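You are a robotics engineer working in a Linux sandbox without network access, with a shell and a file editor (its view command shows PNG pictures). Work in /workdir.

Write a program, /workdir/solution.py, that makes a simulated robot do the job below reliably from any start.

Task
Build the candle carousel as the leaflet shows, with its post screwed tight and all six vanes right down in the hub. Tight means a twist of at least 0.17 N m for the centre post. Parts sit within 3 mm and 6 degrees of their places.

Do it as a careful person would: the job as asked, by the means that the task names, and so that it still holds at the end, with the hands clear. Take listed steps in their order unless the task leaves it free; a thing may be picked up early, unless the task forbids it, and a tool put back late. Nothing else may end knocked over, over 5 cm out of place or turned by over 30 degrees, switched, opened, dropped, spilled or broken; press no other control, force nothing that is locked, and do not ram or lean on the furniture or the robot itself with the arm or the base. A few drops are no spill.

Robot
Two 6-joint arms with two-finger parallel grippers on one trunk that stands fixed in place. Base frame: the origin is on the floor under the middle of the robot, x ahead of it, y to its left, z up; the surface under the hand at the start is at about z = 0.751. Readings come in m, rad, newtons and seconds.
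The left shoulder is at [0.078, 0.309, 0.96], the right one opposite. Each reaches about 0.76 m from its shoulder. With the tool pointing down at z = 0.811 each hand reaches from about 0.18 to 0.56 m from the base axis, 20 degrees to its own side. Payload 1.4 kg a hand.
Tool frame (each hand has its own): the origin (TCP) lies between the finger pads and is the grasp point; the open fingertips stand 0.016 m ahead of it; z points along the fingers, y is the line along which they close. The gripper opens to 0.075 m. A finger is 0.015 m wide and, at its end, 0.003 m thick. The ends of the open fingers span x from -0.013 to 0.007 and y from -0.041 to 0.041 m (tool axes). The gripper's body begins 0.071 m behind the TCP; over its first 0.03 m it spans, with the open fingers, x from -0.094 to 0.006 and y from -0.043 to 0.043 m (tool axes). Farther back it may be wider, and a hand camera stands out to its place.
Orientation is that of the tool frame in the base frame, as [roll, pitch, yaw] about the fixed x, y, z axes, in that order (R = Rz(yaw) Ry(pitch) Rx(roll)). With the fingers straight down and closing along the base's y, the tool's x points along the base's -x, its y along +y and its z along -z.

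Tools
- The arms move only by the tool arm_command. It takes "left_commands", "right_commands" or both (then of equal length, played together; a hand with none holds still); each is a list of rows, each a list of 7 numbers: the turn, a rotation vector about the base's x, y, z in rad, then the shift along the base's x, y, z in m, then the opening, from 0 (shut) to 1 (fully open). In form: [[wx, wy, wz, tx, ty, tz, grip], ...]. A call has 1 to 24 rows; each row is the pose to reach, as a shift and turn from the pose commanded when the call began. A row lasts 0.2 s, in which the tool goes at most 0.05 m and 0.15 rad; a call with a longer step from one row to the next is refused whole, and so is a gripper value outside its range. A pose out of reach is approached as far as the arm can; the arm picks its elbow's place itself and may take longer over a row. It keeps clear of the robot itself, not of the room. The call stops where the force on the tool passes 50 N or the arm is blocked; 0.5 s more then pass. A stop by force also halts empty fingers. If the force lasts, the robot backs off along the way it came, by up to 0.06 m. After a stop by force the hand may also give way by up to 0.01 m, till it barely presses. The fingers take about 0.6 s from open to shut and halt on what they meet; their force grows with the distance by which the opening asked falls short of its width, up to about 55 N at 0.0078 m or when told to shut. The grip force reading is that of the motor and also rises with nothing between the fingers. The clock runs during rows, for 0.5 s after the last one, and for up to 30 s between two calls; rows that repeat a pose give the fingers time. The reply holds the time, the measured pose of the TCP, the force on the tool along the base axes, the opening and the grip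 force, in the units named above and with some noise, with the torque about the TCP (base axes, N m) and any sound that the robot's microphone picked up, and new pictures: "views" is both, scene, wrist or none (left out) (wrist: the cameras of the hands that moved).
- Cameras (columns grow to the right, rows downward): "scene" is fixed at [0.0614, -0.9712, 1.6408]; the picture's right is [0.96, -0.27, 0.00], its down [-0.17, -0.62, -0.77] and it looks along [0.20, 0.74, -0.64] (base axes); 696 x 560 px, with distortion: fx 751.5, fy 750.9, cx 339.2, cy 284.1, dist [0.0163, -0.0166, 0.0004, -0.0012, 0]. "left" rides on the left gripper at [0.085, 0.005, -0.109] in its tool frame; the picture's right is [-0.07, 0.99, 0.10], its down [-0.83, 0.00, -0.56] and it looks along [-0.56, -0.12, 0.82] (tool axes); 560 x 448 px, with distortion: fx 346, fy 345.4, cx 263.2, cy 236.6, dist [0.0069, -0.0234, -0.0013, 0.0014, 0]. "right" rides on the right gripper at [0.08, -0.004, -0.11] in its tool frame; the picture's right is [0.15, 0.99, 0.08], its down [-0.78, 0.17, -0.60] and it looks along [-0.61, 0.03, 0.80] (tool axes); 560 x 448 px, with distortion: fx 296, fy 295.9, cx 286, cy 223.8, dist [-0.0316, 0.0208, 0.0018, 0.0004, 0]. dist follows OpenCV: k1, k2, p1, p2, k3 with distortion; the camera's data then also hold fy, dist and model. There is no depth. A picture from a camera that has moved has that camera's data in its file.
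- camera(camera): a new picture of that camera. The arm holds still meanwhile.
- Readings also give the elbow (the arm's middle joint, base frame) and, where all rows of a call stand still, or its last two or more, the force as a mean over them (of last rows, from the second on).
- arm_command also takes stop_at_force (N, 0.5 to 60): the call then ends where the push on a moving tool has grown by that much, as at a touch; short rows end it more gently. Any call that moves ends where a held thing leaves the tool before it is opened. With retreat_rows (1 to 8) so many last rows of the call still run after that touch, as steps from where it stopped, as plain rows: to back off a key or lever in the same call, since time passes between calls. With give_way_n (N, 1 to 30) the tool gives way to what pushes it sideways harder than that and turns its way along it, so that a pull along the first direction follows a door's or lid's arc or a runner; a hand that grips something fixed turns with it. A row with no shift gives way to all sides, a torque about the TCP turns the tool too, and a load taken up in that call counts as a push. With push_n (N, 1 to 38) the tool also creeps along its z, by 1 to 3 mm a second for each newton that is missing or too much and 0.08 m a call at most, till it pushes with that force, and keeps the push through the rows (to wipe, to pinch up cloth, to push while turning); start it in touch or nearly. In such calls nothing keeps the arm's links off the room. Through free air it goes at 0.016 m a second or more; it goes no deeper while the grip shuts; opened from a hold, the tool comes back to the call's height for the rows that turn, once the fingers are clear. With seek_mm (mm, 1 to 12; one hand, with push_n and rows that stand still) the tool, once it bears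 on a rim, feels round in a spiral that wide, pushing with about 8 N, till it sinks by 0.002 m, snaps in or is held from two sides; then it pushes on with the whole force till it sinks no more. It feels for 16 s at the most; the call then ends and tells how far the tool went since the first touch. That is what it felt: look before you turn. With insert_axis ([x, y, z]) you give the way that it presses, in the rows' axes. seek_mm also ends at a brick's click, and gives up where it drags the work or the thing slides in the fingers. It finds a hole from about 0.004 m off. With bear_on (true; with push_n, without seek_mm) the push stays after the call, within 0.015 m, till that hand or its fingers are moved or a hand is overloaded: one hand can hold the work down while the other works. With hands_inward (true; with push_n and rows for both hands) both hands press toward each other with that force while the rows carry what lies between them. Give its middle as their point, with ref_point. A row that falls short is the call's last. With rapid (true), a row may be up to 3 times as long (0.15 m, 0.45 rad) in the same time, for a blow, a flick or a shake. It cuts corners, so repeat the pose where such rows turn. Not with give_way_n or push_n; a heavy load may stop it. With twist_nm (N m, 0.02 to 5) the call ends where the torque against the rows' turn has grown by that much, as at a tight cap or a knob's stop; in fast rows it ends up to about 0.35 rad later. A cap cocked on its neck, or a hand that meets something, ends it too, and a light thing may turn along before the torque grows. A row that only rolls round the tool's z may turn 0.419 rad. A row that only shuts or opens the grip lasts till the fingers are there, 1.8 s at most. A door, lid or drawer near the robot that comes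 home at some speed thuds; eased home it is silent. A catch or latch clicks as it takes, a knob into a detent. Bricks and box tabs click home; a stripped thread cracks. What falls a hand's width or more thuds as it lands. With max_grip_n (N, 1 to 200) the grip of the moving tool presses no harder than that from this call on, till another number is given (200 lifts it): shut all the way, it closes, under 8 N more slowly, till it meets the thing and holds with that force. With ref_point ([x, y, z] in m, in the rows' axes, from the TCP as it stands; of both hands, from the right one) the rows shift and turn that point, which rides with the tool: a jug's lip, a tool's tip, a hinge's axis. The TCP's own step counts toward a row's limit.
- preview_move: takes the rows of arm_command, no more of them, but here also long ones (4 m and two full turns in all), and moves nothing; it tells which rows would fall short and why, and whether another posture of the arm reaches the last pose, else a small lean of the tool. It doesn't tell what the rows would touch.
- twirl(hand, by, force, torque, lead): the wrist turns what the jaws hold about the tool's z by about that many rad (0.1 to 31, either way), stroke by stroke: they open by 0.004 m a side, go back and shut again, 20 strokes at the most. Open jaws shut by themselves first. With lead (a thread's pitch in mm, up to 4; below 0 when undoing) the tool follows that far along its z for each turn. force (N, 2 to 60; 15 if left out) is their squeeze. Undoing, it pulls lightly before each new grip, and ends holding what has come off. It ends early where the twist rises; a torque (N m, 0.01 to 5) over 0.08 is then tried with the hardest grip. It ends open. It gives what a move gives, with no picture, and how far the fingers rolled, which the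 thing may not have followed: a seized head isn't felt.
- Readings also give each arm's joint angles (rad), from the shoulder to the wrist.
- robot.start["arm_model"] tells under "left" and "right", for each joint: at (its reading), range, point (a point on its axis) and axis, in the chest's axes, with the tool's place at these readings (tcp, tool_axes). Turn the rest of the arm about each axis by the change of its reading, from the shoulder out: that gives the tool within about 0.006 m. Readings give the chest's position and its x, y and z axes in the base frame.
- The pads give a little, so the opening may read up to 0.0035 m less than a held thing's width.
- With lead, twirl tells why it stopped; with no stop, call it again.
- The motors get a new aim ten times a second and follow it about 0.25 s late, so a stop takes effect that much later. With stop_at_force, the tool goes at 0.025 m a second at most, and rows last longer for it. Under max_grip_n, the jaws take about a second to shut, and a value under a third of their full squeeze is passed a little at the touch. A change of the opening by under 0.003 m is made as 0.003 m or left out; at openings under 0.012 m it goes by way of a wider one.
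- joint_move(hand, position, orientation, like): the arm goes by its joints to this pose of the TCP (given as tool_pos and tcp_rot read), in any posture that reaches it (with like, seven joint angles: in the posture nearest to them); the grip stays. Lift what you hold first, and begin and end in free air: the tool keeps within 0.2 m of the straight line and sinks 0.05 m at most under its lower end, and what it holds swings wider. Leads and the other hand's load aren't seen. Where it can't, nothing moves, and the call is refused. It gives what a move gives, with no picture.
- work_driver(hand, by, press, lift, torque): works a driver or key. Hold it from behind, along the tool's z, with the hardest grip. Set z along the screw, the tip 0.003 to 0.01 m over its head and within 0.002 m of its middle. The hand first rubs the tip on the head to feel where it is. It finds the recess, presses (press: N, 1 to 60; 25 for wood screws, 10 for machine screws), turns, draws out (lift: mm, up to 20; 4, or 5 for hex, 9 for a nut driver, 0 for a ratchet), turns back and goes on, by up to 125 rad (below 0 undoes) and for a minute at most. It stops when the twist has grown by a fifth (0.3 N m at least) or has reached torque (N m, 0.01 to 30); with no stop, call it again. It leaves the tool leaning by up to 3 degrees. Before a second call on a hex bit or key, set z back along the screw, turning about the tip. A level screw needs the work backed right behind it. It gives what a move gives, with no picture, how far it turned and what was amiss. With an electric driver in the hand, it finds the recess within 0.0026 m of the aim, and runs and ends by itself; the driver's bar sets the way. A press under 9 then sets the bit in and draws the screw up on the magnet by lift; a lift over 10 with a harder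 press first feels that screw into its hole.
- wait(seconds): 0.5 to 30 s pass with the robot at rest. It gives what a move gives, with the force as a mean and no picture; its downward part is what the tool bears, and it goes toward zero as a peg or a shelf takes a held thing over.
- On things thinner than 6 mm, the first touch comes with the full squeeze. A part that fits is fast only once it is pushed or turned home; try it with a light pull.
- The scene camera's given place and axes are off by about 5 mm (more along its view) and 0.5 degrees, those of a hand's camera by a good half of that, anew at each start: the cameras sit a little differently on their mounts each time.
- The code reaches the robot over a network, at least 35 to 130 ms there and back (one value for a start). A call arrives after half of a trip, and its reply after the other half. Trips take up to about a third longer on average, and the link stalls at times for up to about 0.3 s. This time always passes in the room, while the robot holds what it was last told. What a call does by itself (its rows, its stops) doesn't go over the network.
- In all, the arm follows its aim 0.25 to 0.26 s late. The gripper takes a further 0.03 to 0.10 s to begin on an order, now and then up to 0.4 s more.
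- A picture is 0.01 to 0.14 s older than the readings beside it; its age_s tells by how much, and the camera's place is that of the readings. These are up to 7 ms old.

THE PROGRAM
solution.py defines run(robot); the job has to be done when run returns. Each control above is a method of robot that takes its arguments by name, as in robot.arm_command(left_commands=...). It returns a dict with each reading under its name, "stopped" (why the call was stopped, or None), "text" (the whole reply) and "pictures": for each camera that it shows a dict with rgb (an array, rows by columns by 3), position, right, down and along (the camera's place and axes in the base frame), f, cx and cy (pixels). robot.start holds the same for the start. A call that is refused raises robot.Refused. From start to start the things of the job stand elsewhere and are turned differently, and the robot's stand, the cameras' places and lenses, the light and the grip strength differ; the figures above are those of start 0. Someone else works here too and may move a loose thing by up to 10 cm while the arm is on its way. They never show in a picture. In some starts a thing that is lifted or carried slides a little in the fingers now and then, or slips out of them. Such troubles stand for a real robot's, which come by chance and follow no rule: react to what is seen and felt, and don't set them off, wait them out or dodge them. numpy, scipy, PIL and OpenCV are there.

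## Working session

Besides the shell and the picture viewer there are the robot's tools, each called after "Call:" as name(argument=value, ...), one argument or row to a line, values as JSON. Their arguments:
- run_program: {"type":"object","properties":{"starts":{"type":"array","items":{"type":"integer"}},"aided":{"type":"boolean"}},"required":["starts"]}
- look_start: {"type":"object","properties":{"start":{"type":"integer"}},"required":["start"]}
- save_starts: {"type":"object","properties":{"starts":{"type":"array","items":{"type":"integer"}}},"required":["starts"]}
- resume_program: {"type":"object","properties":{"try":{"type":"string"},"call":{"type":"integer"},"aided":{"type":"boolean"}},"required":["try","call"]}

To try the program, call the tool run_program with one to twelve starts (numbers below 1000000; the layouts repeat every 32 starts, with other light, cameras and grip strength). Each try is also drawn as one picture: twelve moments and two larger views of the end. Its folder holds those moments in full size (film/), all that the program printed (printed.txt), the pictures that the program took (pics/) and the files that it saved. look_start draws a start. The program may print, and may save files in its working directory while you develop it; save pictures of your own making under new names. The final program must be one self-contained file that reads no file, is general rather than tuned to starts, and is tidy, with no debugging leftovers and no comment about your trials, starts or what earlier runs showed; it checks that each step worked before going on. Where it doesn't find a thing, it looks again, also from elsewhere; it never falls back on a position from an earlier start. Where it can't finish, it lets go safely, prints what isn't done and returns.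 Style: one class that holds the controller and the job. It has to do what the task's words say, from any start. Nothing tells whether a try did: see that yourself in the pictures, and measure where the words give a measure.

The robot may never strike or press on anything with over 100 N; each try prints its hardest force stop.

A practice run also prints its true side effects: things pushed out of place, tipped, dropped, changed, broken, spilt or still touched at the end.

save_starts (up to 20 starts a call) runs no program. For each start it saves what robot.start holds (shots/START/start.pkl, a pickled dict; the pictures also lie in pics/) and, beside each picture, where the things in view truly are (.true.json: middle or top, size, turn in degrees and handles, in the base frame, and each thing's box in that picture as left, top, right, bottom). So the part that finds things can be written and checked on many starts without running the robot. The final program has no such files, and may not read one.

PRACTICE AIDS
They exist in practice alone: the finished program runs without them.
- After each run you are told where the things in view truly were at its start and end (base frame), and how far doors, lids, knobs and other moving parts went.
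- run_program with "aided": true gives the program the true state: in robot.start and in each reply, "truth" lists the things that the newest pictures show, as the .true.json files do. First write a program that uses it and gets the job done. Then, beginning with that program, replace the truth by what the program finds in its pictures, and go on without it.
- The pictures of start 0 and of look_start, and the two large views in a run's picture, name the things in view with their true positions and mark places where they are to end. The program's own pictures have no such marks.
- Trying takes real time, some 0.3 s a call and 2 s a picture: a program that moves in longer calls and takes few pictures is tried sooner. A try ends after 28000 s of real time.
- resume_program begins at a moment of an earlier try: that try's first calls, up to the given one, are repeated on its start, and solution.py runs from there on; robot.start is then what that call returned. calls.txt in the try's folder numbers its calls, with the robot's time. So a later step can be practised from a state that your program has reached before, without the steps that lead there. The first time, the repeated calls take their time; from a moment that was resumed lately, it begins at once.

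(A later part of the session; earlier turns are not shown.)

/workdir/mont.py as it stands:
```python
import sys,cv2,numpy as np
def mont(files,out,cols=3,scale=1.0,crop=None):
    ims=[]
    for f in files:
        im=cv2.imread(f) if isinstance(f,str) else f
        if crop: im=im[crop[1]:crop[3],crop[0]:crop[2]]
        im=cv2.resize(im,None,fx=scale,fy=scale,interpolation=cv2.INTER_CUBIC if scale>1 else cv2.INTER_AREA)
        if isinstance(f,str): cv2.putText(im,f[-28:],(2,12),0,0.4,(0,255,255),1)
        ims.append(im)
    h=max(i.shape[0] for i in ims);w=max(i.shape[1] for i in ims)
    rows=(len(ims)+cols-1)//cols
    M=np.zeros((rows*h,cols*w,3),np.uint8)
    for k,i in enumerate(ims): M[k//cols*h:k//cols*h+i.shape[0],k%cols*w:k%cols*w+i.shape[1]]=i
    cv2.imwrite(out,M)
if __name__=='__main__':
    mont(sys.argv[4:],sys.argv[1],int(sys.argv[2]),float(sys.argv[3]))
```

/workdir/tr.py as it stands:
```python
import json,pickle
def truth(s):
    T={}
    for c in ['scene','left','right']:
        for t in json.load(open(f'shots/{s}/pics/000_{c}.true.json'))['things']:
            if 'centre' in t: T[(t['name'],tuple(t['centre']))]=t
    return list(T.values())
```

```bash
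cd /workdir; python3 -c "
from tr import *
for s in range(19,32):
    T=truth(s)
    V=[t for t in T if t['name']=='wooden vane']
    C=[t for t in T if t['name']=='thin red candle']
    z=[t for t in T if t['name']=='carousel base'][0]['foot_top_z'][0]
    print(s,len(V),len(C),[(c['name'],c['tilt']) for c in T if c.get('tilt',0)>3 and 'vane' != c['name'][-4:]],[(t['centre'][0],t['centre'][1],round(t['centre'][2]-z,3),t['yaw'],t['tilt']) for t in V if t['tilt']>4])
for s in range(32):
    for t in truth(s):
        if 'leaflet' in t['name']: print(s,t['centre'],t['yaw'],t['foot_top_z'])
for s in range(0,32,2):
    d=pickle.load(open(f'shots/{s}/start.pkl','rb'))
    print(s,d['left_tool_pos'],d['right_tool_pos'],[(round(p['f']),p['rgb'].shape[:2]) for p in d['pictures'].values()],d['pictures']['scene']['position'].round(2))
"
python3 -c "
from mont import *
mont(['shots/%d/pics/000_left.png'%i for i in [0,4,7,9,13,18]],'v/b.png',3,1.1)
"
```

```text
19 6 4 [] [(0.572, 0.101, 0.013, 75.0, 31)]
20 6 4 [] [(0.429, 0.521, 0.018, 153.0, 33), (0.446, 0.344, 0.012, 67.0, 31)]
21 6 4 [] [(0.455, 0.051, 0.013, -90.0, 37)]
22 6 4 [] [(0.409, 0.534, 0.012, 161.0, 37)]
23 6 4 [] [(0.445, 0.241, 0.014, 145.0, 43), (0.71, 0.232, 0.019, 78.0, 18), (0.542, 0.064, 0.014, -118.0, 41)]
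24 6 4 [('vane hub', 20)] [(0.432, 0.242, 0.013, -93.0, 37)]
25 6 4 [] [(0.509, 0.366, 0.021, 83.0, 63), (0.511, 0.237, 0.018, 68.0, 33)]
26 6 4 [] [(0.379, 0.458, 0.012, 22.0, 31), (0.42, 0.338, 0.018, -32.0, 33)]
27 6 4 [] [(0.338, 0.451, 0.012, 135.0, 37)]
28 6 4 [] [(0.467, 0.192, 0.011, -116.0, 37)]
29 6 4 [] []
30 6 4 [] [(0.68, 0.482, 0.018, -113.0, 33)]
31 6 4 [] [(0.311, 0.378, 0.012, -51.0, 31), (0.29, 0.257, 0.012, -34.0, 31), (0.421, 0.22, 0.023, -47.0, 90)]
4 [0.725, 0.186, 0.874] -84.0 [0.741, 1.007]
5 [0.668, 0.078, 0.887] -86.0 [0.755, 1.02]
7 [0.724, -0.003, 0.881] -92.0 [0.749, 1.014]
9 [0.709, -0.112, 0.885] -96.0 [0.752, 1.018]
11 [0.717, 0.069, 0.876] -93.0 [0.744, 1.009]
12 [0.682, -0.165, 0.878] -95.0 [0.745, 1.011]
29 [0.706, -0.075, 0.892] -96.0 [0.759, 1.024]
0 [0.2807, 0.4387, 1.0004] [0.2959, -0.1532, 1.0196] [(752, (560, 696)), (296, (448, 560)), (346, (448, 560))] [ 0.06 -0.97  1.64]
2 [0.2087, 0.5165, 1.0138] [0.3011, -0.4002, 0.9586] [(759, (560, 696)), (292, (448, 560)), (355, (448, 560))] [-0.35 -0.94  2.07]
4 [0.3012, 0.2535, 0.9643] [0.2985, -0.399, 0.9905] [(767, (560, 696)), (265, (448, 560)), (327, (448, 560))] [ 0.24 -0.47  1.71]
6 [0.3095, 0.1236, 0.9744] [0.246, -0.4819, 0.9734] [(744, (560, 696)), (335, (448, 560)), (298, (448, 560))] [-0.08  0.61  1.95]
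8 [0.2201, 0.5065, 0.9688] [0.2925, -0.4106, 0.9666] [(562, (560, 696)), (275, (448, 560)), (299, (448, 560))] [0.21 0.69 1.63]
10 [0.2752, 0.4418, 0.9951] [0.3432, -0.1959, 0.9719] [(752, (560, 696)), (312, (448, 560)), (318, (448, 560))] [-0.13 -0.63  1.86]
12 [0.3178, 0.1007, 0.967] [0.318, -0.2333, 0.9665] [(767, (560, 696)), (297, (448, 560)), (336, (448, 560))] [0.05 0.8  1.1 ]
14 [0.2934, 0.4108, 1.0026] [0.3013, -0.253, 0.9733] [(630, (560, 696)), (312, (448, 560)), (310, (448, 560))] [0.05 0.12 1.79]
16 [0.3203, 0.2306, 0.9813] [0.295, -0.4133, 0.9804] [(752, (560, 696)), (306, (448, 560)), (272, (448, 560))] [0.03 0.27 2.19]
18 [0.2269, 0.4977, 0.979] [0.2892, -0.4208, 0.9783] [(759, (560, 696)), (316, (448, 560)), (305, (448, 560))] [-0.57 -0.93  1.96]
20 [0.194, 0.5253, 0.9788] [0.3047, -0.3843, 0.9762] [(554, (560, 696)), (287, (448, 560)), (304, (448, 560))] [0.13 0.77 1.62]
22 [0.2151, 0.5139, 0.972] [0.2978, -0.4066, 1.0042] [(514, (560, 696)), (314, (448, 560)), (299, (448, 560))] [ 0.05 -0.39  1.68]
24 [0.2346, 0.4921, 0.9898] [0.2671, -0.0561, 0.9681] [(744, (560, 696)), (284, (448, 560)), (270, (448, 560))] [-0.25 -0.74  2.18]
26 [0.2216, 0.5017, 1.0326] [0.2918, -0.4138, 0.9707] [(559, (560, 696)), (291, (448, 560)), (278, (448, 560))] [0.25 0.77 1.54]
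28 [0.2607, 0.4656, 0.9671] [0.308, -0.1263, 0.9683] [(744, (560, 696)), (303, (448, 560)), (307, (448, 560))] [-0.2  -0.8   2.22]
30 [0.215, 0.506, 0.9785] [0.2959, -0.4105, 0.9798] [(641, (560, 696)), (314, (448, 560)), (336, (448, 560))] [0.15 0.55 1.74]
```

View /workdir/v/b.png

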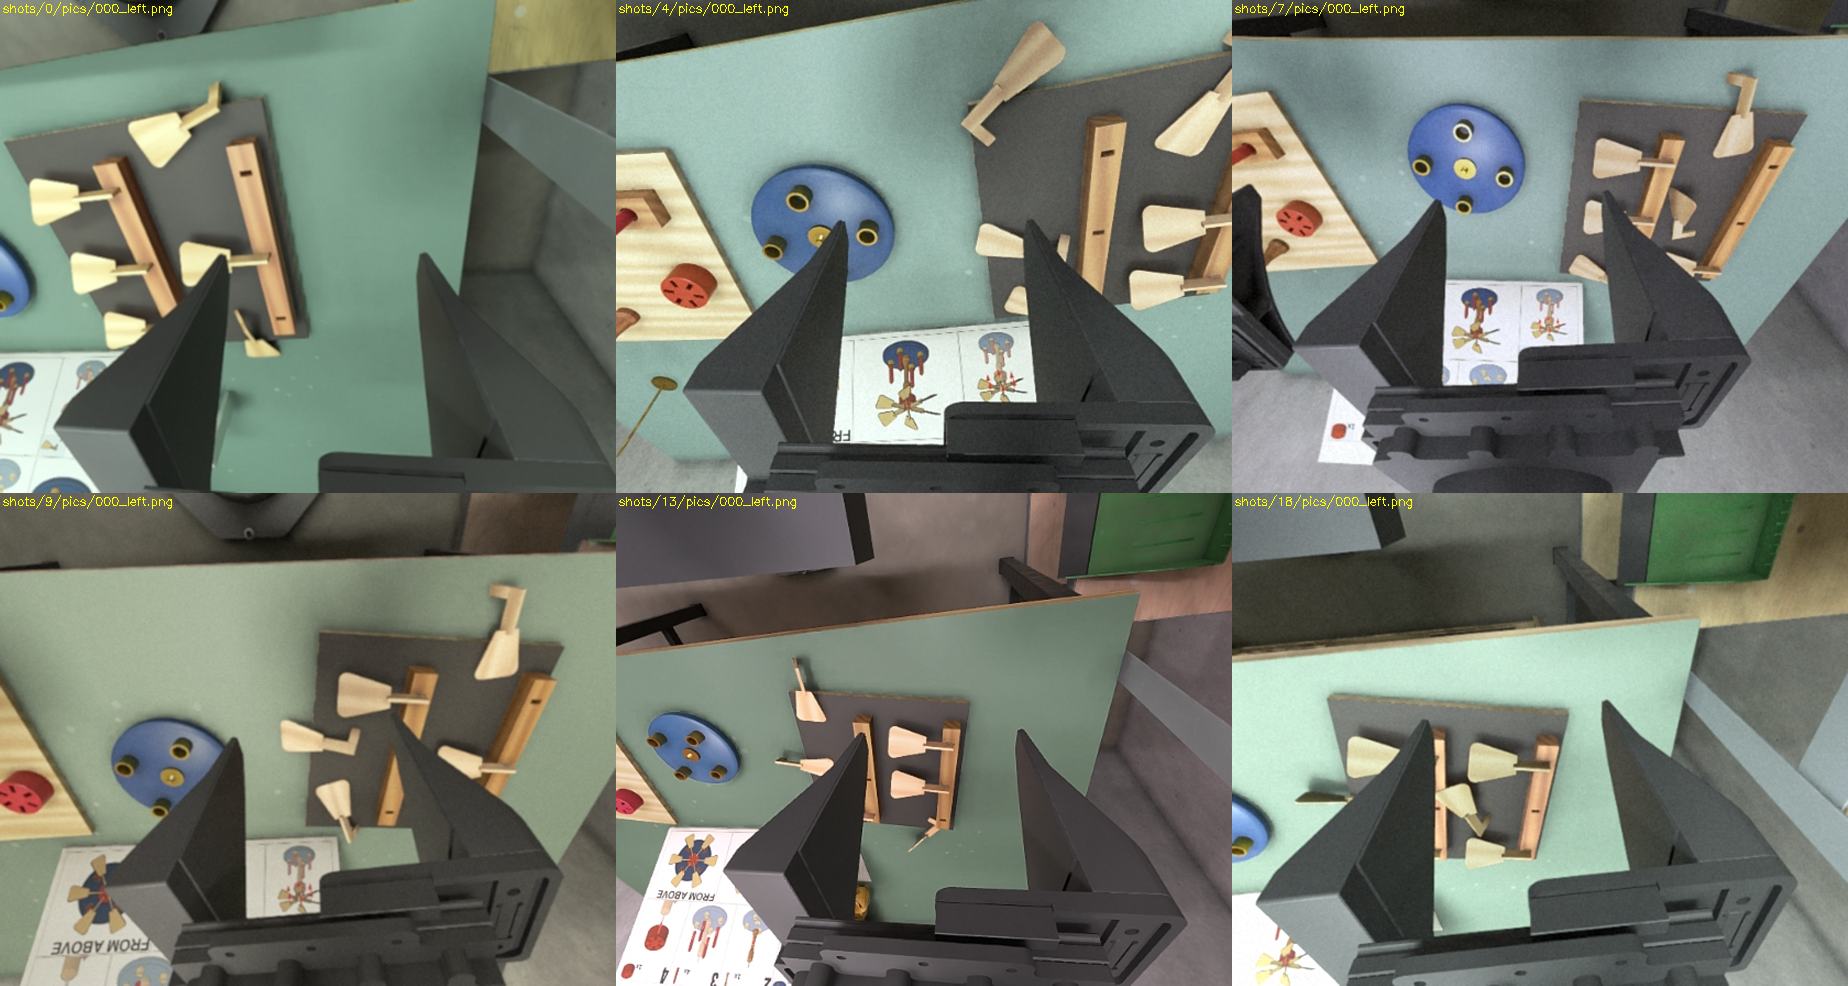

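```bash
cd /workdir; cat > kin.py <<'E'
import numpy as np
from scipy.spatial.transform import Rotation as Rot
def rotv(v): return Rot.from_rotvec(np.asarray(v,float)).as_matrix()
def logR(R): return Rot.from_matrix(R).as_rotvec()
def pose(R,p):
    T=np.eye(4);T[:3,:3]=R;T[:3,3]=p;return T
class Kin:
    def __init__(s,start,side):
        m=start['arm_model'][side]; k=[0,1,3,4,5,6]
        s.at=np.array(m['at'])[k]; s.rng=np.array(m['range'])[k]
        s.pt=np.array(m['point'])[k]; s.ax=np.array(m['axis'])[k]; s.ax/=np.linalg.norm(s.ax,axis=1)[:,None]
        u,_,v=np.linalg.svd(np.array(m['tool_axes']).T)
        s.T0=pose(u@v,m['tcp']); s.C=pose(np.array(start['chest axes']).T,start['chest position'])
    def fk(s,q,full=False):
        T=s.C.copy();P=[];A=[]
        for i in range(6):
            P.append(T[:3,:3]@s.pt[i]+T[:3,3]);A.append(T[:3,:3]@s.ax[i])
            R=rotv(s.ax[i]*(q[i]-s.at[i])); T=T@pose(R,s.pt[i]-R@s.pt[i])
        T=T@s.T0
        return (T,np.array(P),np.array(A)) if full else T
    def ik(s,G,q,n=60):
        q=np.array(q,float)
        for _ in range(n):
            T,P,A=s.fk(q,True)
            e=np.r_[G[:3,3]-T[:3,3],0.2*logR(G[:3,:3]@T[:3,:3].T)]
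            if np.linalg.norm(e)<1e-5:break
            J=np.vstack([np.cross(A,T[:3,3]-P).T,0.2*A.T])
            d=np.linalg.solve(J.T@J+1e-5*np.eye(6),J.T@e); d*=min(1,0.4/np.abs(d).max())
            q=np.clip(q+d,s.rng[:,0],s.rng[:,1])
        return q,np.linalg.norm(e)
E
python3 -c "
from kin import *
import pickle
np.set_printoptions(precision=4,suppress=True)
for st in [0,5]:
  d=pickle.load(open(f'shots/{st}/start.pkl','rb'))
  print(d['chest position'],d['chest axes'])
  for side in ['left','right']:
    k=Kin(d,side)
    T,P,A=k.fk([0,0,np.pi/2,0,np.pi/2,0],True)
    print(T[:3]);print(np.c_[P,A])
" | head -42; python3 -c "import torch" ; python3 -c "import numba"; python3 -c "import matplotlib"; which gcc g++; python3 --version
```

```text
[0.0001, 0.0, 0.96] [[1.0, -0.0004, 0.0], [0.0004, 1.0, 0.0], [0.0, 0.0, 1.0]]
[[-0.0002  0.0004  1.      0.5655]
 [ 0.      1.     -0.0004  0.2998]
 [-1.      0.     -0.0002  1.2399]]
[[ 0.0602  0.3     0.9191  0.      0.     -1.    ]
 [ 0.0802  0.2999  0.96    0.0004  1.      0.    ]
 [ 0.0802  0.3     1.224   0.0004  1.      0.    ]
 [ 0.3252  0.2998  1.2839  0.0004  1.      0.    ]
 [ 0.3992  0.2998  1.3235  0.0001  0.      1.    ]
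 [ 0.4345  0.2997  1.284  -1.      0.0004  0.0001]]
[[ 0.0001  0.0004  1.      0.5653]
 [ 0.      1.     -0.0004 -0.3002]
 [-1.      0.      0.0001  1.2401]]
[[ 0.06   -0.3     0.9191  0.      0.      1.    ]
 [ 0.08   -0.3     0.96    0.0003  1.      0.    ]
 [ 0.08   -0.3     1.224   0.0003  1.      0.    ]
 [ 0.3249 -0.3001  1.284   0.0003  1.     -0.    ]
 [ 0.399  -0.3001  1.3235  0.0001 -0.     -1.    ]
 [ 0.4342 -0.3002  1.284   1.     -0.0004  0.0001]]
[-0.0001, 0.0001, 0.96] [[1.0, 0.0001, 0.0], [-0.0001, 1.0, 0.0], [0.0, 0.0, 1.0]]
[[ 0.0001 -0.0001  1.      0.5652]
 [ 0.      1.      0.0001  0.3001]
 [-1.      0.      0.0001  1.2399]]
[[ 0.0599  0.3001  0.9191  0.      0.     -1.    ]
 [ 0.0798  0.3001  0.96   -0.0001  1.      0.    ]
 [ 0.0798  0.3001  1.224  -0.0001  1.     -0.    ]
 [ 0.3249  0.3001  1.284  -0.0001  1.     -0.    ]
 [ 0.3988  0.3001  1.3235 -0.0001 -0.      1.    ]
 [ 0.4342  0.3001  1.2839 -1.     -0.0001 -0.0001]]
[[ 0.0001 -0.      1.      0.5652]
 [ 0.      1.      0.     -0.2999]
 [-1.      0.      0.0001  1.24  ]]
[[ 0.0599 -0.2999  0.9191  0.      0.      1.    ]
 [ 0.0799 -0.2999  0.96   -0.0001  1.      0.    ]
 [ 0.0799 -0.2999  1.224  -0.0001  1.     -0.    ]
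 [ 0.3249 -0.2998  1.284  -0.0001  1.      0.    ]
 [ 0.3988 -0.2999  1.3235  0.0001  0.     -1.    ]
 [ 0.4342 -0.2999  1.2839  1.      0.      0.0001]]
Python 3.13.15Traceback (most recent call last):
  File "<string>", line 1, in <module>
    import torch
ModuleNotFoundError: No module named 'torch'
Traceback (most recent call last):
  File "<string>", line 1, in <module>
    import numba
ModuleNotFoundError: No module named 'numba'
Traceback (most recent call last):
  File "<string>", line 1, in <module>
    import matplotlib
ModuleNotFoundError: No module named 'matplotlib'
which: no gcc in (/usr/local/sbin:/usr/local/bin:/usr/sbin:/usr/bin:/sbin:/bin)
which: no g++ in (/usr/local/sbin:/usr/local/bin:/usr/sbin:/usr/bin:/sbin:/bin)
```

```bash
cd /workdir; cat > xlib.py <<'E'
import pickle
np.set_printoptions(precision=4,suppress=True,linewidth=160)
DOWN=np.diag([-1.,1,-1])
def orient(yaw,tilt=0,az=0):
    return rotv(np.radians(tilt)*np.array([np.sin(np.radians(az)),-np.cos(np.radians(az)),0]))@rotv([0,0,np.radians(yaw)])@DOWN
class X:
    def __init__(s,robot):
        s.r=robot;s.last=robot.start;s.log=[]
        s.cmd={h:s.read(h) for h in('left','right')};s.grip={'left':1,'right':1}
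        s.kin={h:Kin(robot.start,h) for h in s.cmd}
        s.truth=robot.start.get('truth')
    def read(s,h): return pose(Rot.from_euler('xyz',s.last[h+'_tcp_rot']).as_matrix(),s.last[h+'_tool_pos'])
    def q(s,h): return np.array(s.last[h+'_joint angles'])[[0,1,3,4,5,6]]
    def move(s,h,G,grip=None,step=0.04,rstep=0.13,hold=0,**kw):
        if grip is not None: s.grip[h]=grip
        while True:
            C=s.cmd[h];w=logR(G[:3,:3]@C[:3,:3].T);t=G[:3,3]-C[:3,3]
            n=int(max(1,np.ceil(np.linalg.norm(t)/step),np.ceil(np.linalg.norm(w)/rstep)))
            m=min(n,24-hold)
            rows=[[*(w*(i+1)/n),*(t*(i+1)/n),s.grip[h]] for i in range(m)]
            rows+=[rows[-1]]*hold
            s.last=s.r.arm_command(**{h+'_commands':[list(map(float,r)) for r in rows]},**kw)
            s.cmd[h]=pose(rotv(w*m/n)@C[:3,:3],C[:3,3]+t*m/n)
            if s.last['stopped']: print('STOP',s.last['stopped']);return s.last
            if m==n:return s.last
    def show(s,h,tag=''):
        T=s.read(h);C=s.cmd[h]
        print(tag,h[0],'t%.1f'%s.last['time'],'p',T[:3,3],'err',((T[:3,3]-C[:3,3])*1e3).round(1),np.degrees(logR(T[:3,:3]@C[:3,:3].T)).round(1),'F',s.last[h+'_ft_force'],'w',s.last[h+'_width'])
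    def pic(s,c,tag=''):
        r=s.r.camera(camera=c)
        s.log.append(dict(tag=tag,cam=c,pic=r['pictures'][c],truth=r.get('truth'),read={k:v for k,v in s.last.items() if k not in('pictures','text','truth')},cmd={h:s.cmd[h].copy() for h in s.cmd}))
        return r
    def save(s): pickle.dump(s.log,open('log.pkl','wb'))
E
cat > e1.py <<'E'
def run(robot):
    x=X(robot)
    import os;print(os.getcwd(),os.listdir('.'))
    print(str(x.truth)[:300])
    r=x.move('left',pose(DOWN,[0.33,0.2,0.9]));print(r['text']);print(list(r.keys()))
    r=x.pic('left');print(r['text']);print(list(r.keys()))
    for yaw,p in [(0,[0.35,0.19,0.84]),(-60,[0.34,0.165,0.84]),(-110,[0.32,0.16,0.84]),(60,[0.34,0.21,0.84]),(0,[0.31,0.3,0.83]),(70,[0.285,0.335,0.82]),(-70,[0.285,0.26,0.83])]:
        x.move('left',pose(orient(yaw),p));x.show('left');x.pic('left')
    x.move('left',pose(orient(0,25,0),[0.30,0.19,0.84]));x.show('left');x.pic('left')
    x.move('left',pose(DOWN,[0.28,0.4,0.98]))
    for yaw,tilt,p in [(0,0,[0.40,-0.1,0.92]),(0,0,[0.47,-0.176,0.83]),(60,0,[0.46,-0.16,0.83]),(30,0,[0.46,-0.02,0.87]),(30,0,[0.44,-0.025,0.82]),(0,0,[0.4,-0.2,0.92]),(0,0,[0.36,-0.28,0.89]),(0,0,[0.4,-0.3,0.97]),(0,0,[0.49,-0.36,0.97]),(0,30,[0.45,-0.36,0.96]),(0,30,[0.44,-0.36,0.93])]:
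        x.move('right',pose(orient(yaw,tilt),p));x.show('right');x.pic('right')
    x.save()
E
cat kin.py xlib.py e1.py > solution.py
```

```text
(no output)
```

Call:
run_program(
  starts=[0],
  aided=true,
)

```text
start 0: the program ran to its end; ended at 44 s after 41 calls; force stops 0; side effects: none; picture: runs/003_start0/film.png
truly, at the start (base frame, m): carousel base middle [0.431, -0.03, 0.769], turned -178.0 degrees; thin red candle middle [0.345, -0.229, 0.808], turned 84.0 degrees; thin red candle middle [0.347, -0.281, 0.808], turned -5.0 degrees; thin red candle middle [0.349, -0.332, 0.808], turned -32.0 degrees; thin red candle middle [0.351, -0.384, 0.808], turned 1.0 degrees; vane hub middle [0.448, -0.176, 0.776], turned 145.0 degrees; wooden vane middle [0.27, 0.297, 0.764], turned -68.0 degrees; wooden vane middle [0.405, 0.321, 0.785], turned -86.0 degrees; wooden vane middle [0.542, 0.326, 0.764], turned 5.0 degrees; wooden vane middle [0.327, 0.183, 0.785], turned -86.0 degrees; wooden vane middle [0.415, 0.189, 0.785], turned -86.0 degrees; wooden vane middle [0.502, 0.196, 0.785], turned -86.0 degrees; centre post middle [0.493, -0.36, 0.844], turned -51.0 degrees; mould half middle [0.472, 0.507, 0.805], turned 126.0 degrees; vane board middle [0.41, 0.253, 0.768], turned -86.0 degrees; carousel post board middle [0.435, -0.303, 0.766], turned -88.0 degrees
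truly, at the end (base frame, m): carousel base middle [0.431, -0.03, 0.769], turned -178.0 degrees; thin red candle middle [0.345, -0.229, 0.808], turned 84.0 degrees; thin red candle middle [0.347, -0.281, 0.808], turned -5.0 degrees; thin red candle middle [0.349, -0.332, 0.808], turned -32.0 degrees; thin red candle middle [0.351, -0.384, 0.808], turned 1.0 degrees; vane hub middle [0.448, -0.176, 0.776], turned 145.0 degrees; wooden vane middle [0.27, 0.297, 0.764], turned -68.0 degrees; wooden vane middle [0.405, 0.321, 0.785], turned -86.0 degrees; wooden vane middle [0.542, 0.326, 0.764], turned 5.0 degrees; wooden vane middle [0.327, 0.183, 0.785], turned -86.0 degrees; wooden vane middle [0.415, 0.189, 0.785], turned -86.0 degrees; wooden vane middle [0.502, 0.196, 0.785], turned -86.0 degrees; centre post middle [0.493, -0.36, 0.844], turned -51.0 degrees; carousel post board middle [0.435, -0.303, 0.766], turned -88.0 degrees; vane board middle [0.41, 0.253, 0.768], turned -86.0 degrees; mould half middle [0.472, 0.507, 0.805], turned 126.0 degrees
]
chest position: [0.0001, 0.0, 0.96]
chest axes: [[1.0, 0.0, 0.0], [0.0, 1.0, 0.0], [0.0, 0.0, 1.0]]
['stopped', 'text', 'time', 'left_tool_pos', 'left_tcp_rot', 'left_ft_force', 'left_ft_torque', 'left_width', 'left_grasp_force', 'left_joint angles', 'left_elbow', 'right_tool_pos', 'right_tcp_rot', 'right_ft_force', 'right_ft_torque', 'right_width', 'right_grasp_force', 'right_joint angles', 'right_elbow', "left joints allow a turn about the tool's z of", 'chest position', 'chest axes', 'truth', 'pictures']
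taken
['stopped', 'text', 'taken', 'truth', 'pictures']
 l t3.0 p [0.3513 0.1894 0.8431] err [ 1.3 -0.6  3.1] [-0.6 -0.3 -0. ] F [0.5, 0.5, 0.8] w 0.075
 l t5.4 p [0.3395 0.1649 0.8393] err [-0.5 -0.1 -0.7] [-0.   0.2  0.6] F [0.4, -0.1, 0.7] w 0.075
 l t7.5 p [0.32   0.1602 0.839 ] err [ 0.   0.2 -1. ] [0.1 0.6 0.4] F [0.4, -0.4, -1.1] w 0.075
 l t12.9 p [0.3386 0.2092 0.8394] err [-1.4 -0.8 -0.6] [ 0.1  0.2 -0.5] F [-1.4, 0.5, 0.5] w 0.075
 l t15.3 p [0.3098 0.2995 0.8294] err [-0.2 -0.5 -0.6] [0.2 0.3 0.1] F [1.5, -0.3, -0.2] w 0.075
 l t18.0 p [0.2849 0.3345 0.8201] err [-0.1 -0.5  0.1] [ 0.1  0.  -0.4] F [1.1, 0.4, 0.4] w 0.075
 l t22.4 p [0.2867 0.2599 0.8295] err [ 1.7 -0.1 -0.5] [-0.3  0.1  0.3] F [0.7, -0.2, -0.3] w 0.075
 l t25.0 p [0.299  0.1906 0.8396] err [-1.   0.6 -0.4] [ 0.1  0.4 -0.2] F [0.0, 0.5, 0.1] w 0.075
 r t28.8 p [ 0.3971 -0.0984  0.9217] err [-2.9  1.6  1.7] [0.1 0.3 0.2] F [0.8, -0.4, 0.2] w 0.075
 r t30.2 p [ 0.4683 -0.1753  0.8316] err [-1.7  0.7  1.6] [-0.1  0.2 -0.1] F [-3.0, -1.1, 0.4] w 0.075
 r t32.8 p [ 0.4597 -0.161   0.828 ] err [-0.3 -1.  -2. ] [-0.2  0.4 -0.5] F [1.6, 1.2, 0.1] w 0.075
 r t34.4 p [ 0.4589 -0.0485  0.8639] err [ -1.1 -28.5  -6.1] [-0.  -0.4  5.7] F [-1.3, -0.2, -0.2] w 0.075
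 r t35.4 p [ 0.4365 -0.054   0.8064] err [ -3.5 -29.  -13.6] [-0.3  0.6  5.7] F [1.8, 0.9, -0.7] w 0.075
 r t37.3 p [ 0.4001 -0.2261  0.9092] err [  0.1 -26.1 -10.8] [-0.  -0.5  6.1] F [1.4, 0.4, -0.2] w 0.075
 r t38.5 p [ 0.3595 -0.307   0.8804] err [ -0.5 -27.   -9.6] [-0.2 -0.1  5.8] F [2.1, 0.3, -0.2] w 0.075
 r t39.7 p [ 0.3959 -0.3264  0.962 ] err [ -4.1 -26.4  -8. ] [-0.3 -0.3  5.8] F [-1.9, 0.1, 0.0] w 0.075
 r t41.0 p [ 0.4616 -0.3709  0.9626] err [-28.4 -10.9  -7.4] [-0.3 -0.3  5.8] F [-2.1, 0.2, -0.6] w 0.075
 r t42.6 p [ 0.4253 -0.371   0.9503] err [-24.7 -11.   -9.7] [-2.9 -0.2  5. ] F [1.2, -0.1, 0.8] w 0.075
 r t43.5 p [ 0.4146 -0.3702  0.9204] err [-25.4 -10.2  -9.6] [-2.9 -0.2  5. ] F [2.4, 0.0, -0.1] w 0.075
```

```bash
cd /workdir; ls runs/003_start0 runs/003_start0/pics | head -30; head -c 1800 runs/003_start0/printed.txt; echo; sed -n 22,28p runs/003_start0/calls.txt | cut -c1-400; python3 -c "
from mont import *
import glob
f=sorted(glob.glob('runs/003_start0/pics/*left.png'));print(len(f))
mont(f[-9:],'v/a.png',3,1.1)
f=sorted(glob.glob('runs/003_start0/pics/*right.png'));print(len(f))
mont([f[i] for i in (-10,-9,-8,-7,-5,-4,-3,-2,-1)],'v/b.png',3,1.1)
"
```

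```text
runs/003_start0:
calls.txt
film
film.png
log.pkl
pics
printed.txt
solution.py

runs/003_start0/pics:
000_left.json
000_left.png
000_right.json
000_right.png
000_scene.json
000_scene.png
002_left.json
002_left.png
004_left.json
004_left.png
007_left.json
007_left.png
009_left.json
009_left.png
012_left.json
012_left.png
014_left.json
014_left.png
017_left.json
017_left.png
/workdir/runs/003_start0 ['.link', 'solution.py', 'printed.txt', 'pics']
[{'name': 'carousel base', 'centre': [0.431, -0.03, 0.769], 'size': [0.157, 0.157, 0.035], 'yaw': -178.0, 'tilt': 0, 'foot_top_z': [0.751, 0.786]}, {'name': 'thin red candle', 'centre': [0.345, -0.229, 0.808], 'size': [0.013, 0.013, 0.084], 'yaw': 84.0, 'tilt': 0, 'foot_top_z': [0.767, 0.85]}, {'nam
time: 2.0
left_tool_pos: [0.3289, 0.2015, 0.9007]
left_tcp_rot: [-3.133, -0.002, 3.141]
left_ft_force: [-0.6, 1.0, 0.2]
left_ft_torque: [0.0, 0.01, -0.06]
left_width: 0.075
left_grasp_force: 0.2
left_joint angles: [0.3, 0.257, 0.0, 1.854, 1.03, 1.562, 0.3]
left_elbow: [0.143, 0.274, 1.215]
right_tool_pos: [0.2961, -0.1533, 1.0196]
right_tcp_rot: [3.138, -0.003, -3.141]
right_ft_force: [0.5, -0.6, 0.1]
right_ft_torque: [0.0, -0.01, -0.02]
right_width: 0.075
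right_grasp_force: 0.0
right_joint angles: [0.48, 0.182, 0.0, 1.471, 1.491, 1.566, 0.48]
right_elbow: [0.1199, -0.269, 1.2201]
left joints allow a turn about the tool's z of: [2.443, -1.745]
chest position: [0.0001, 0.0, 0.96]
chest axes: [[1.0, 0.0, 0.0], [0.0, 1.0, 0.0], [0.0, 0.0, 1.0]]
['stopped', 'text', 'time', 'left_tool_pos', 'left_tcp_rot', 'left_ft_force', 'left_ft_torque', 'left_width', 'left_grasp_force', 'left_joint angles', 'left_elbow', 'right_tool_pos', 'right_tcp_rot', 'right_ft_force', 'right_ft_torque', 'right_width', 'right_grasp_force', 'right_joint angles', 'right_elbow', "left joints allow a turn about the tool's z of", 'chest position', 'chest axes', 'truth', 'pictures']
taken
['stopped', 'text', 'taken', 'truth', 'pictures']
 l t3.0 p [0.3513 0.1894 0.8431] err [ 1.3 -0.6  3.1] [-0.6 -0.3 -0. ] F [0.5, 0.5, 0.8] w 0.075
 l t5.4 p [0.3395 0.1649 0.8393] err [-0.5 -0.1 -0.7] [-0.   0.2  0.6] F [0.4, -0.1, 0.7] w 0.075
 l t7.5 p 
22 30.2 s arm_command
23 30.4 s camera
24 32.8 s arm_command
25 32.8 s camera
26 34.4 s arm_command
27 34.5 s camera
28 35.4 s arm_command
10
12
```

View /workdir/v/a.png

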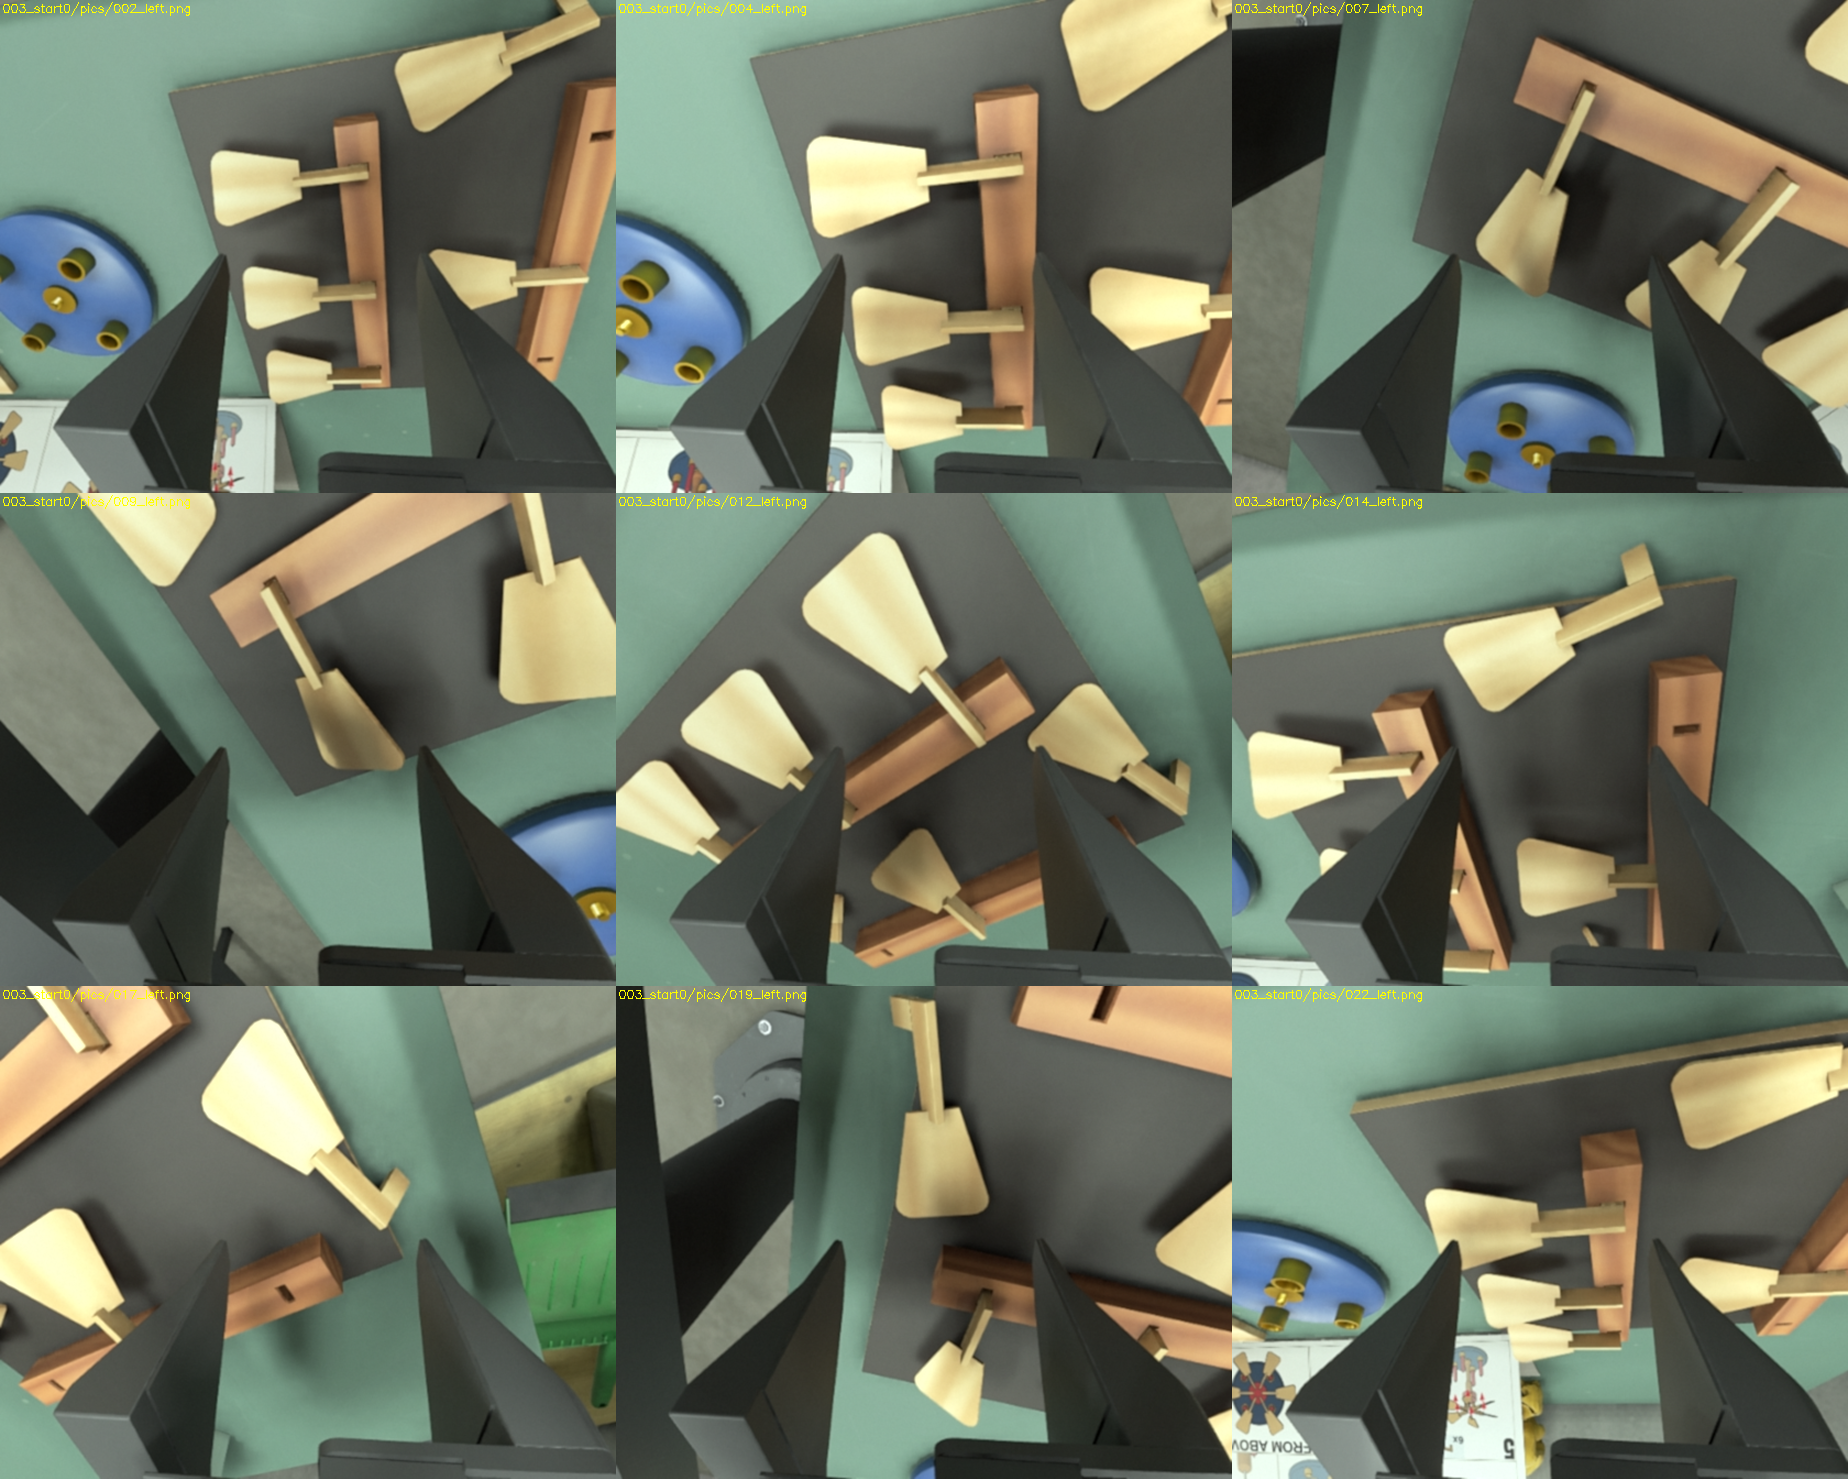

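View /workdir/v/b.png

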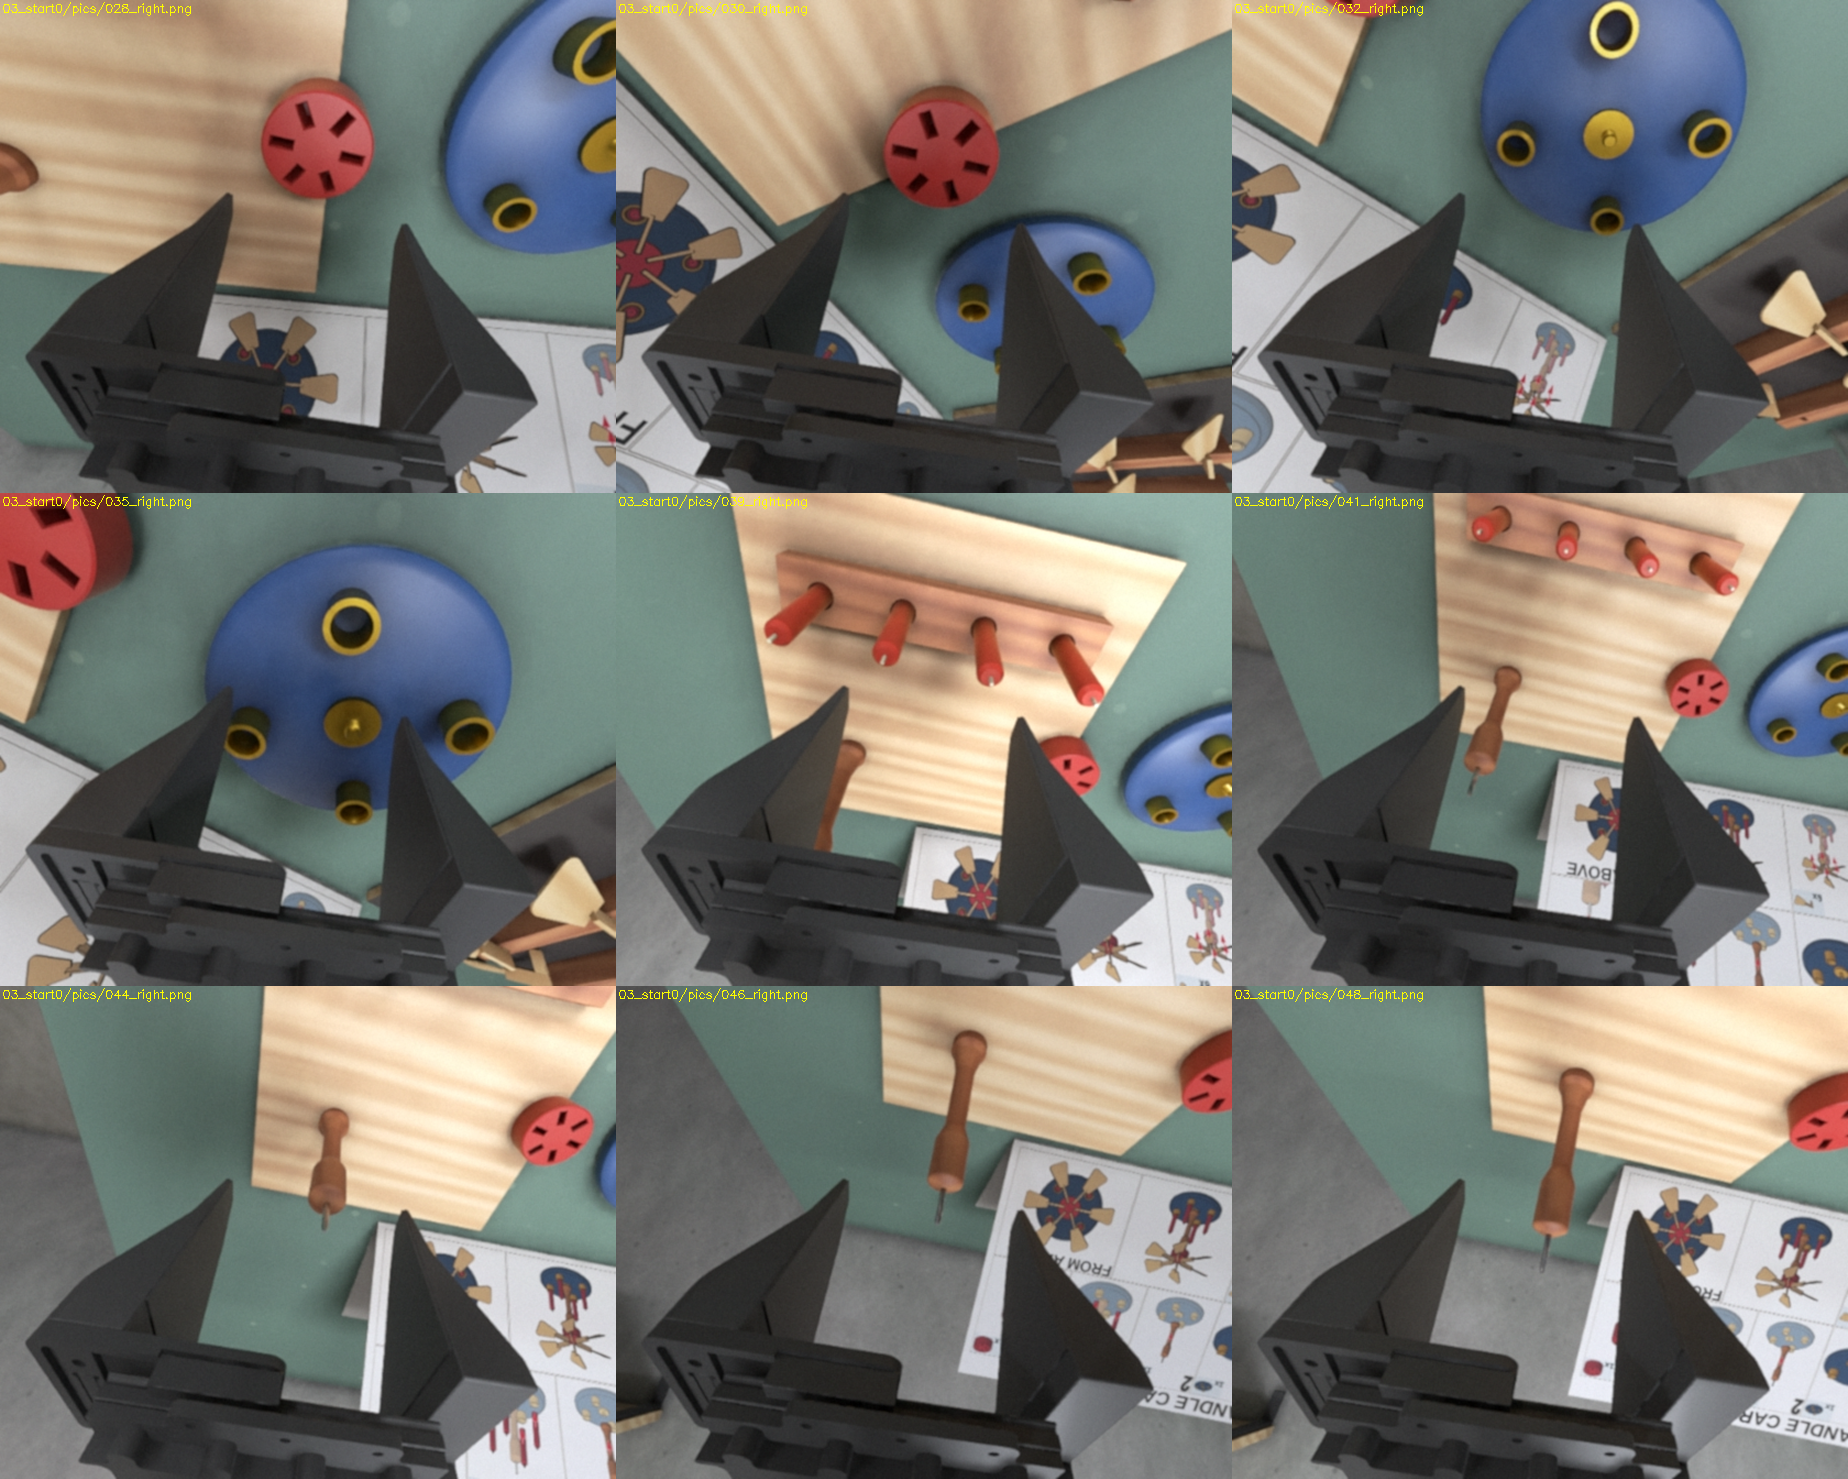

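```bash
cd /workdir; python3 -c "
from mont import *
P='runs/003_start0/pics/'
def c(f,x,y,w,s=520):
    im=cv2.imread(P+f+'.png')[y:y+w,x:x+w];return cv2.resize(im,(s,s),interpolation=cv2.INTER_CUBIC)
mont([c('017_left',175,20,205),c('007_left',215,60,130),c('028_right',225,60,130),c('035_right',265,75,160),c('048_right',195,65,200),c('039_right',195,80,90)],'v/a.png',3,1)
"
```

```text
(no output)
```

View /workdir/v/a.png

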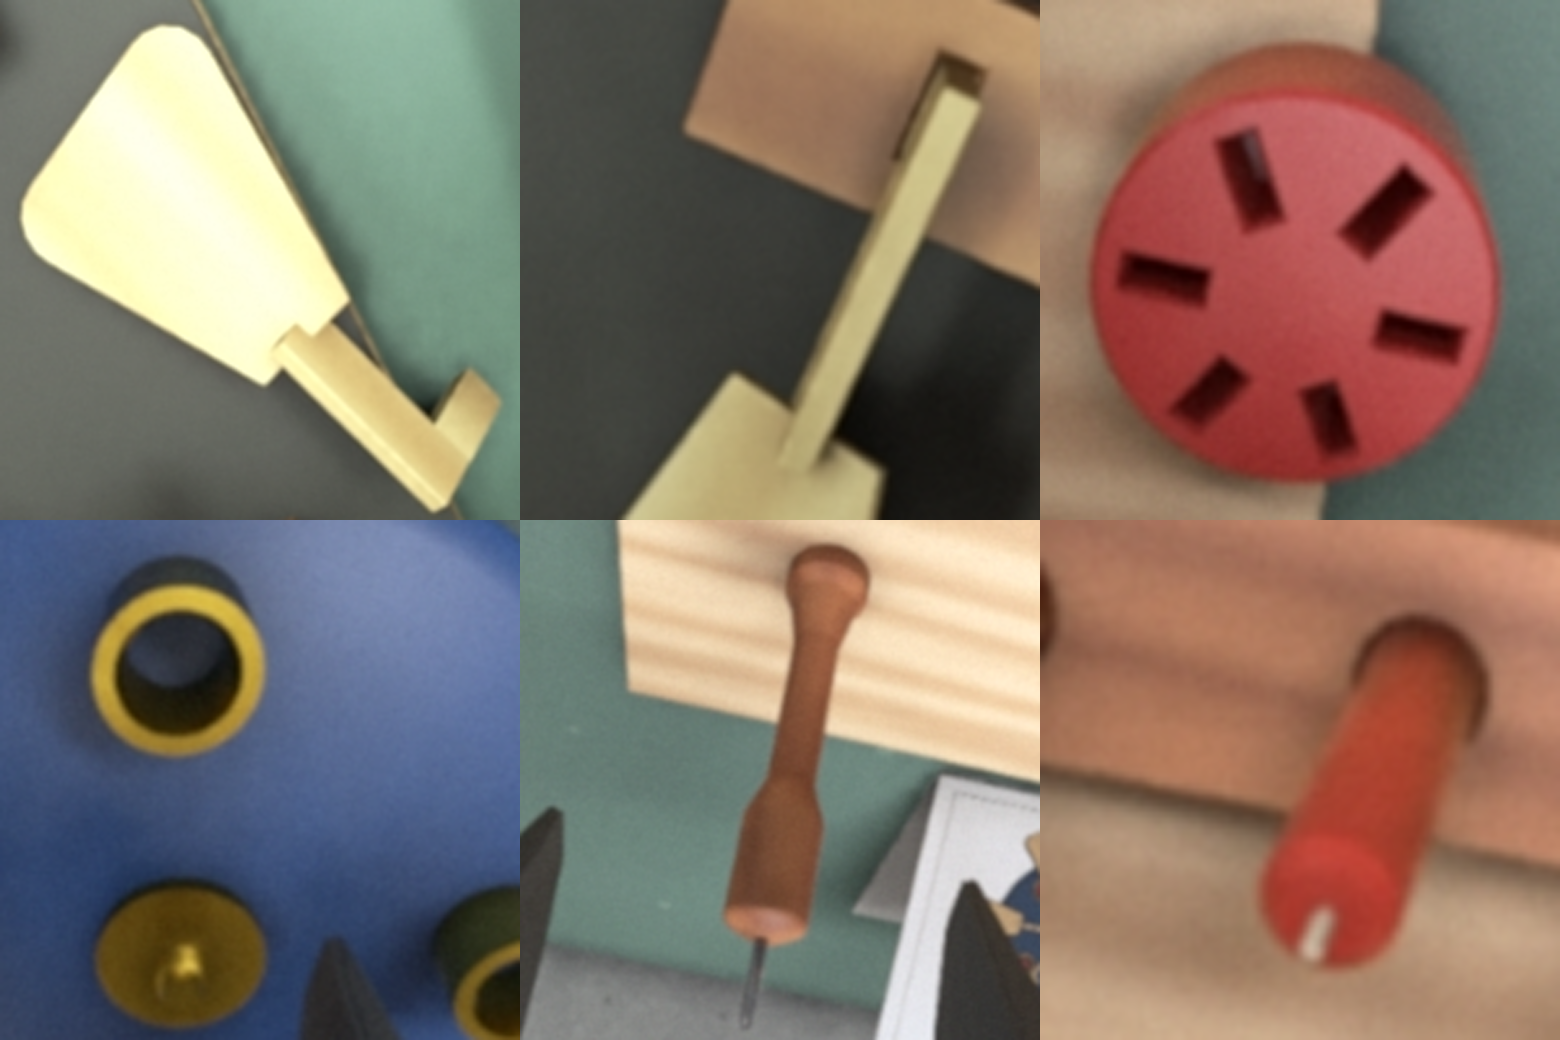

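Call:
save_starts(
  starts=[32,36,40,56,68,1000],
)

```text
shots/32: start.pkl, pics/000_scene.true.json, pics/000_right.true.json, pics/000_left.true.json
shots/36: start.pkl, pics/000_scene.true.json, pics/000_right.true.json, pics/000_left.true.json
shots/40: start.pkl, pics/000_scene.true.json, pics/000_right.true.json, pics/000_left.true.json
shots/56: start.pkl, pics/000_scene.true.json, pics/000_right.true.json, pics/000_left.true.json
shots/68: start.pkl, pics/000_scene.true.json, pics/000_right.true.json, pics/000_left.true.json
shots/1000: start.pkl, pics/000_scene.true.json, pics/000_right.true.json, pics/000_left.true.json
```

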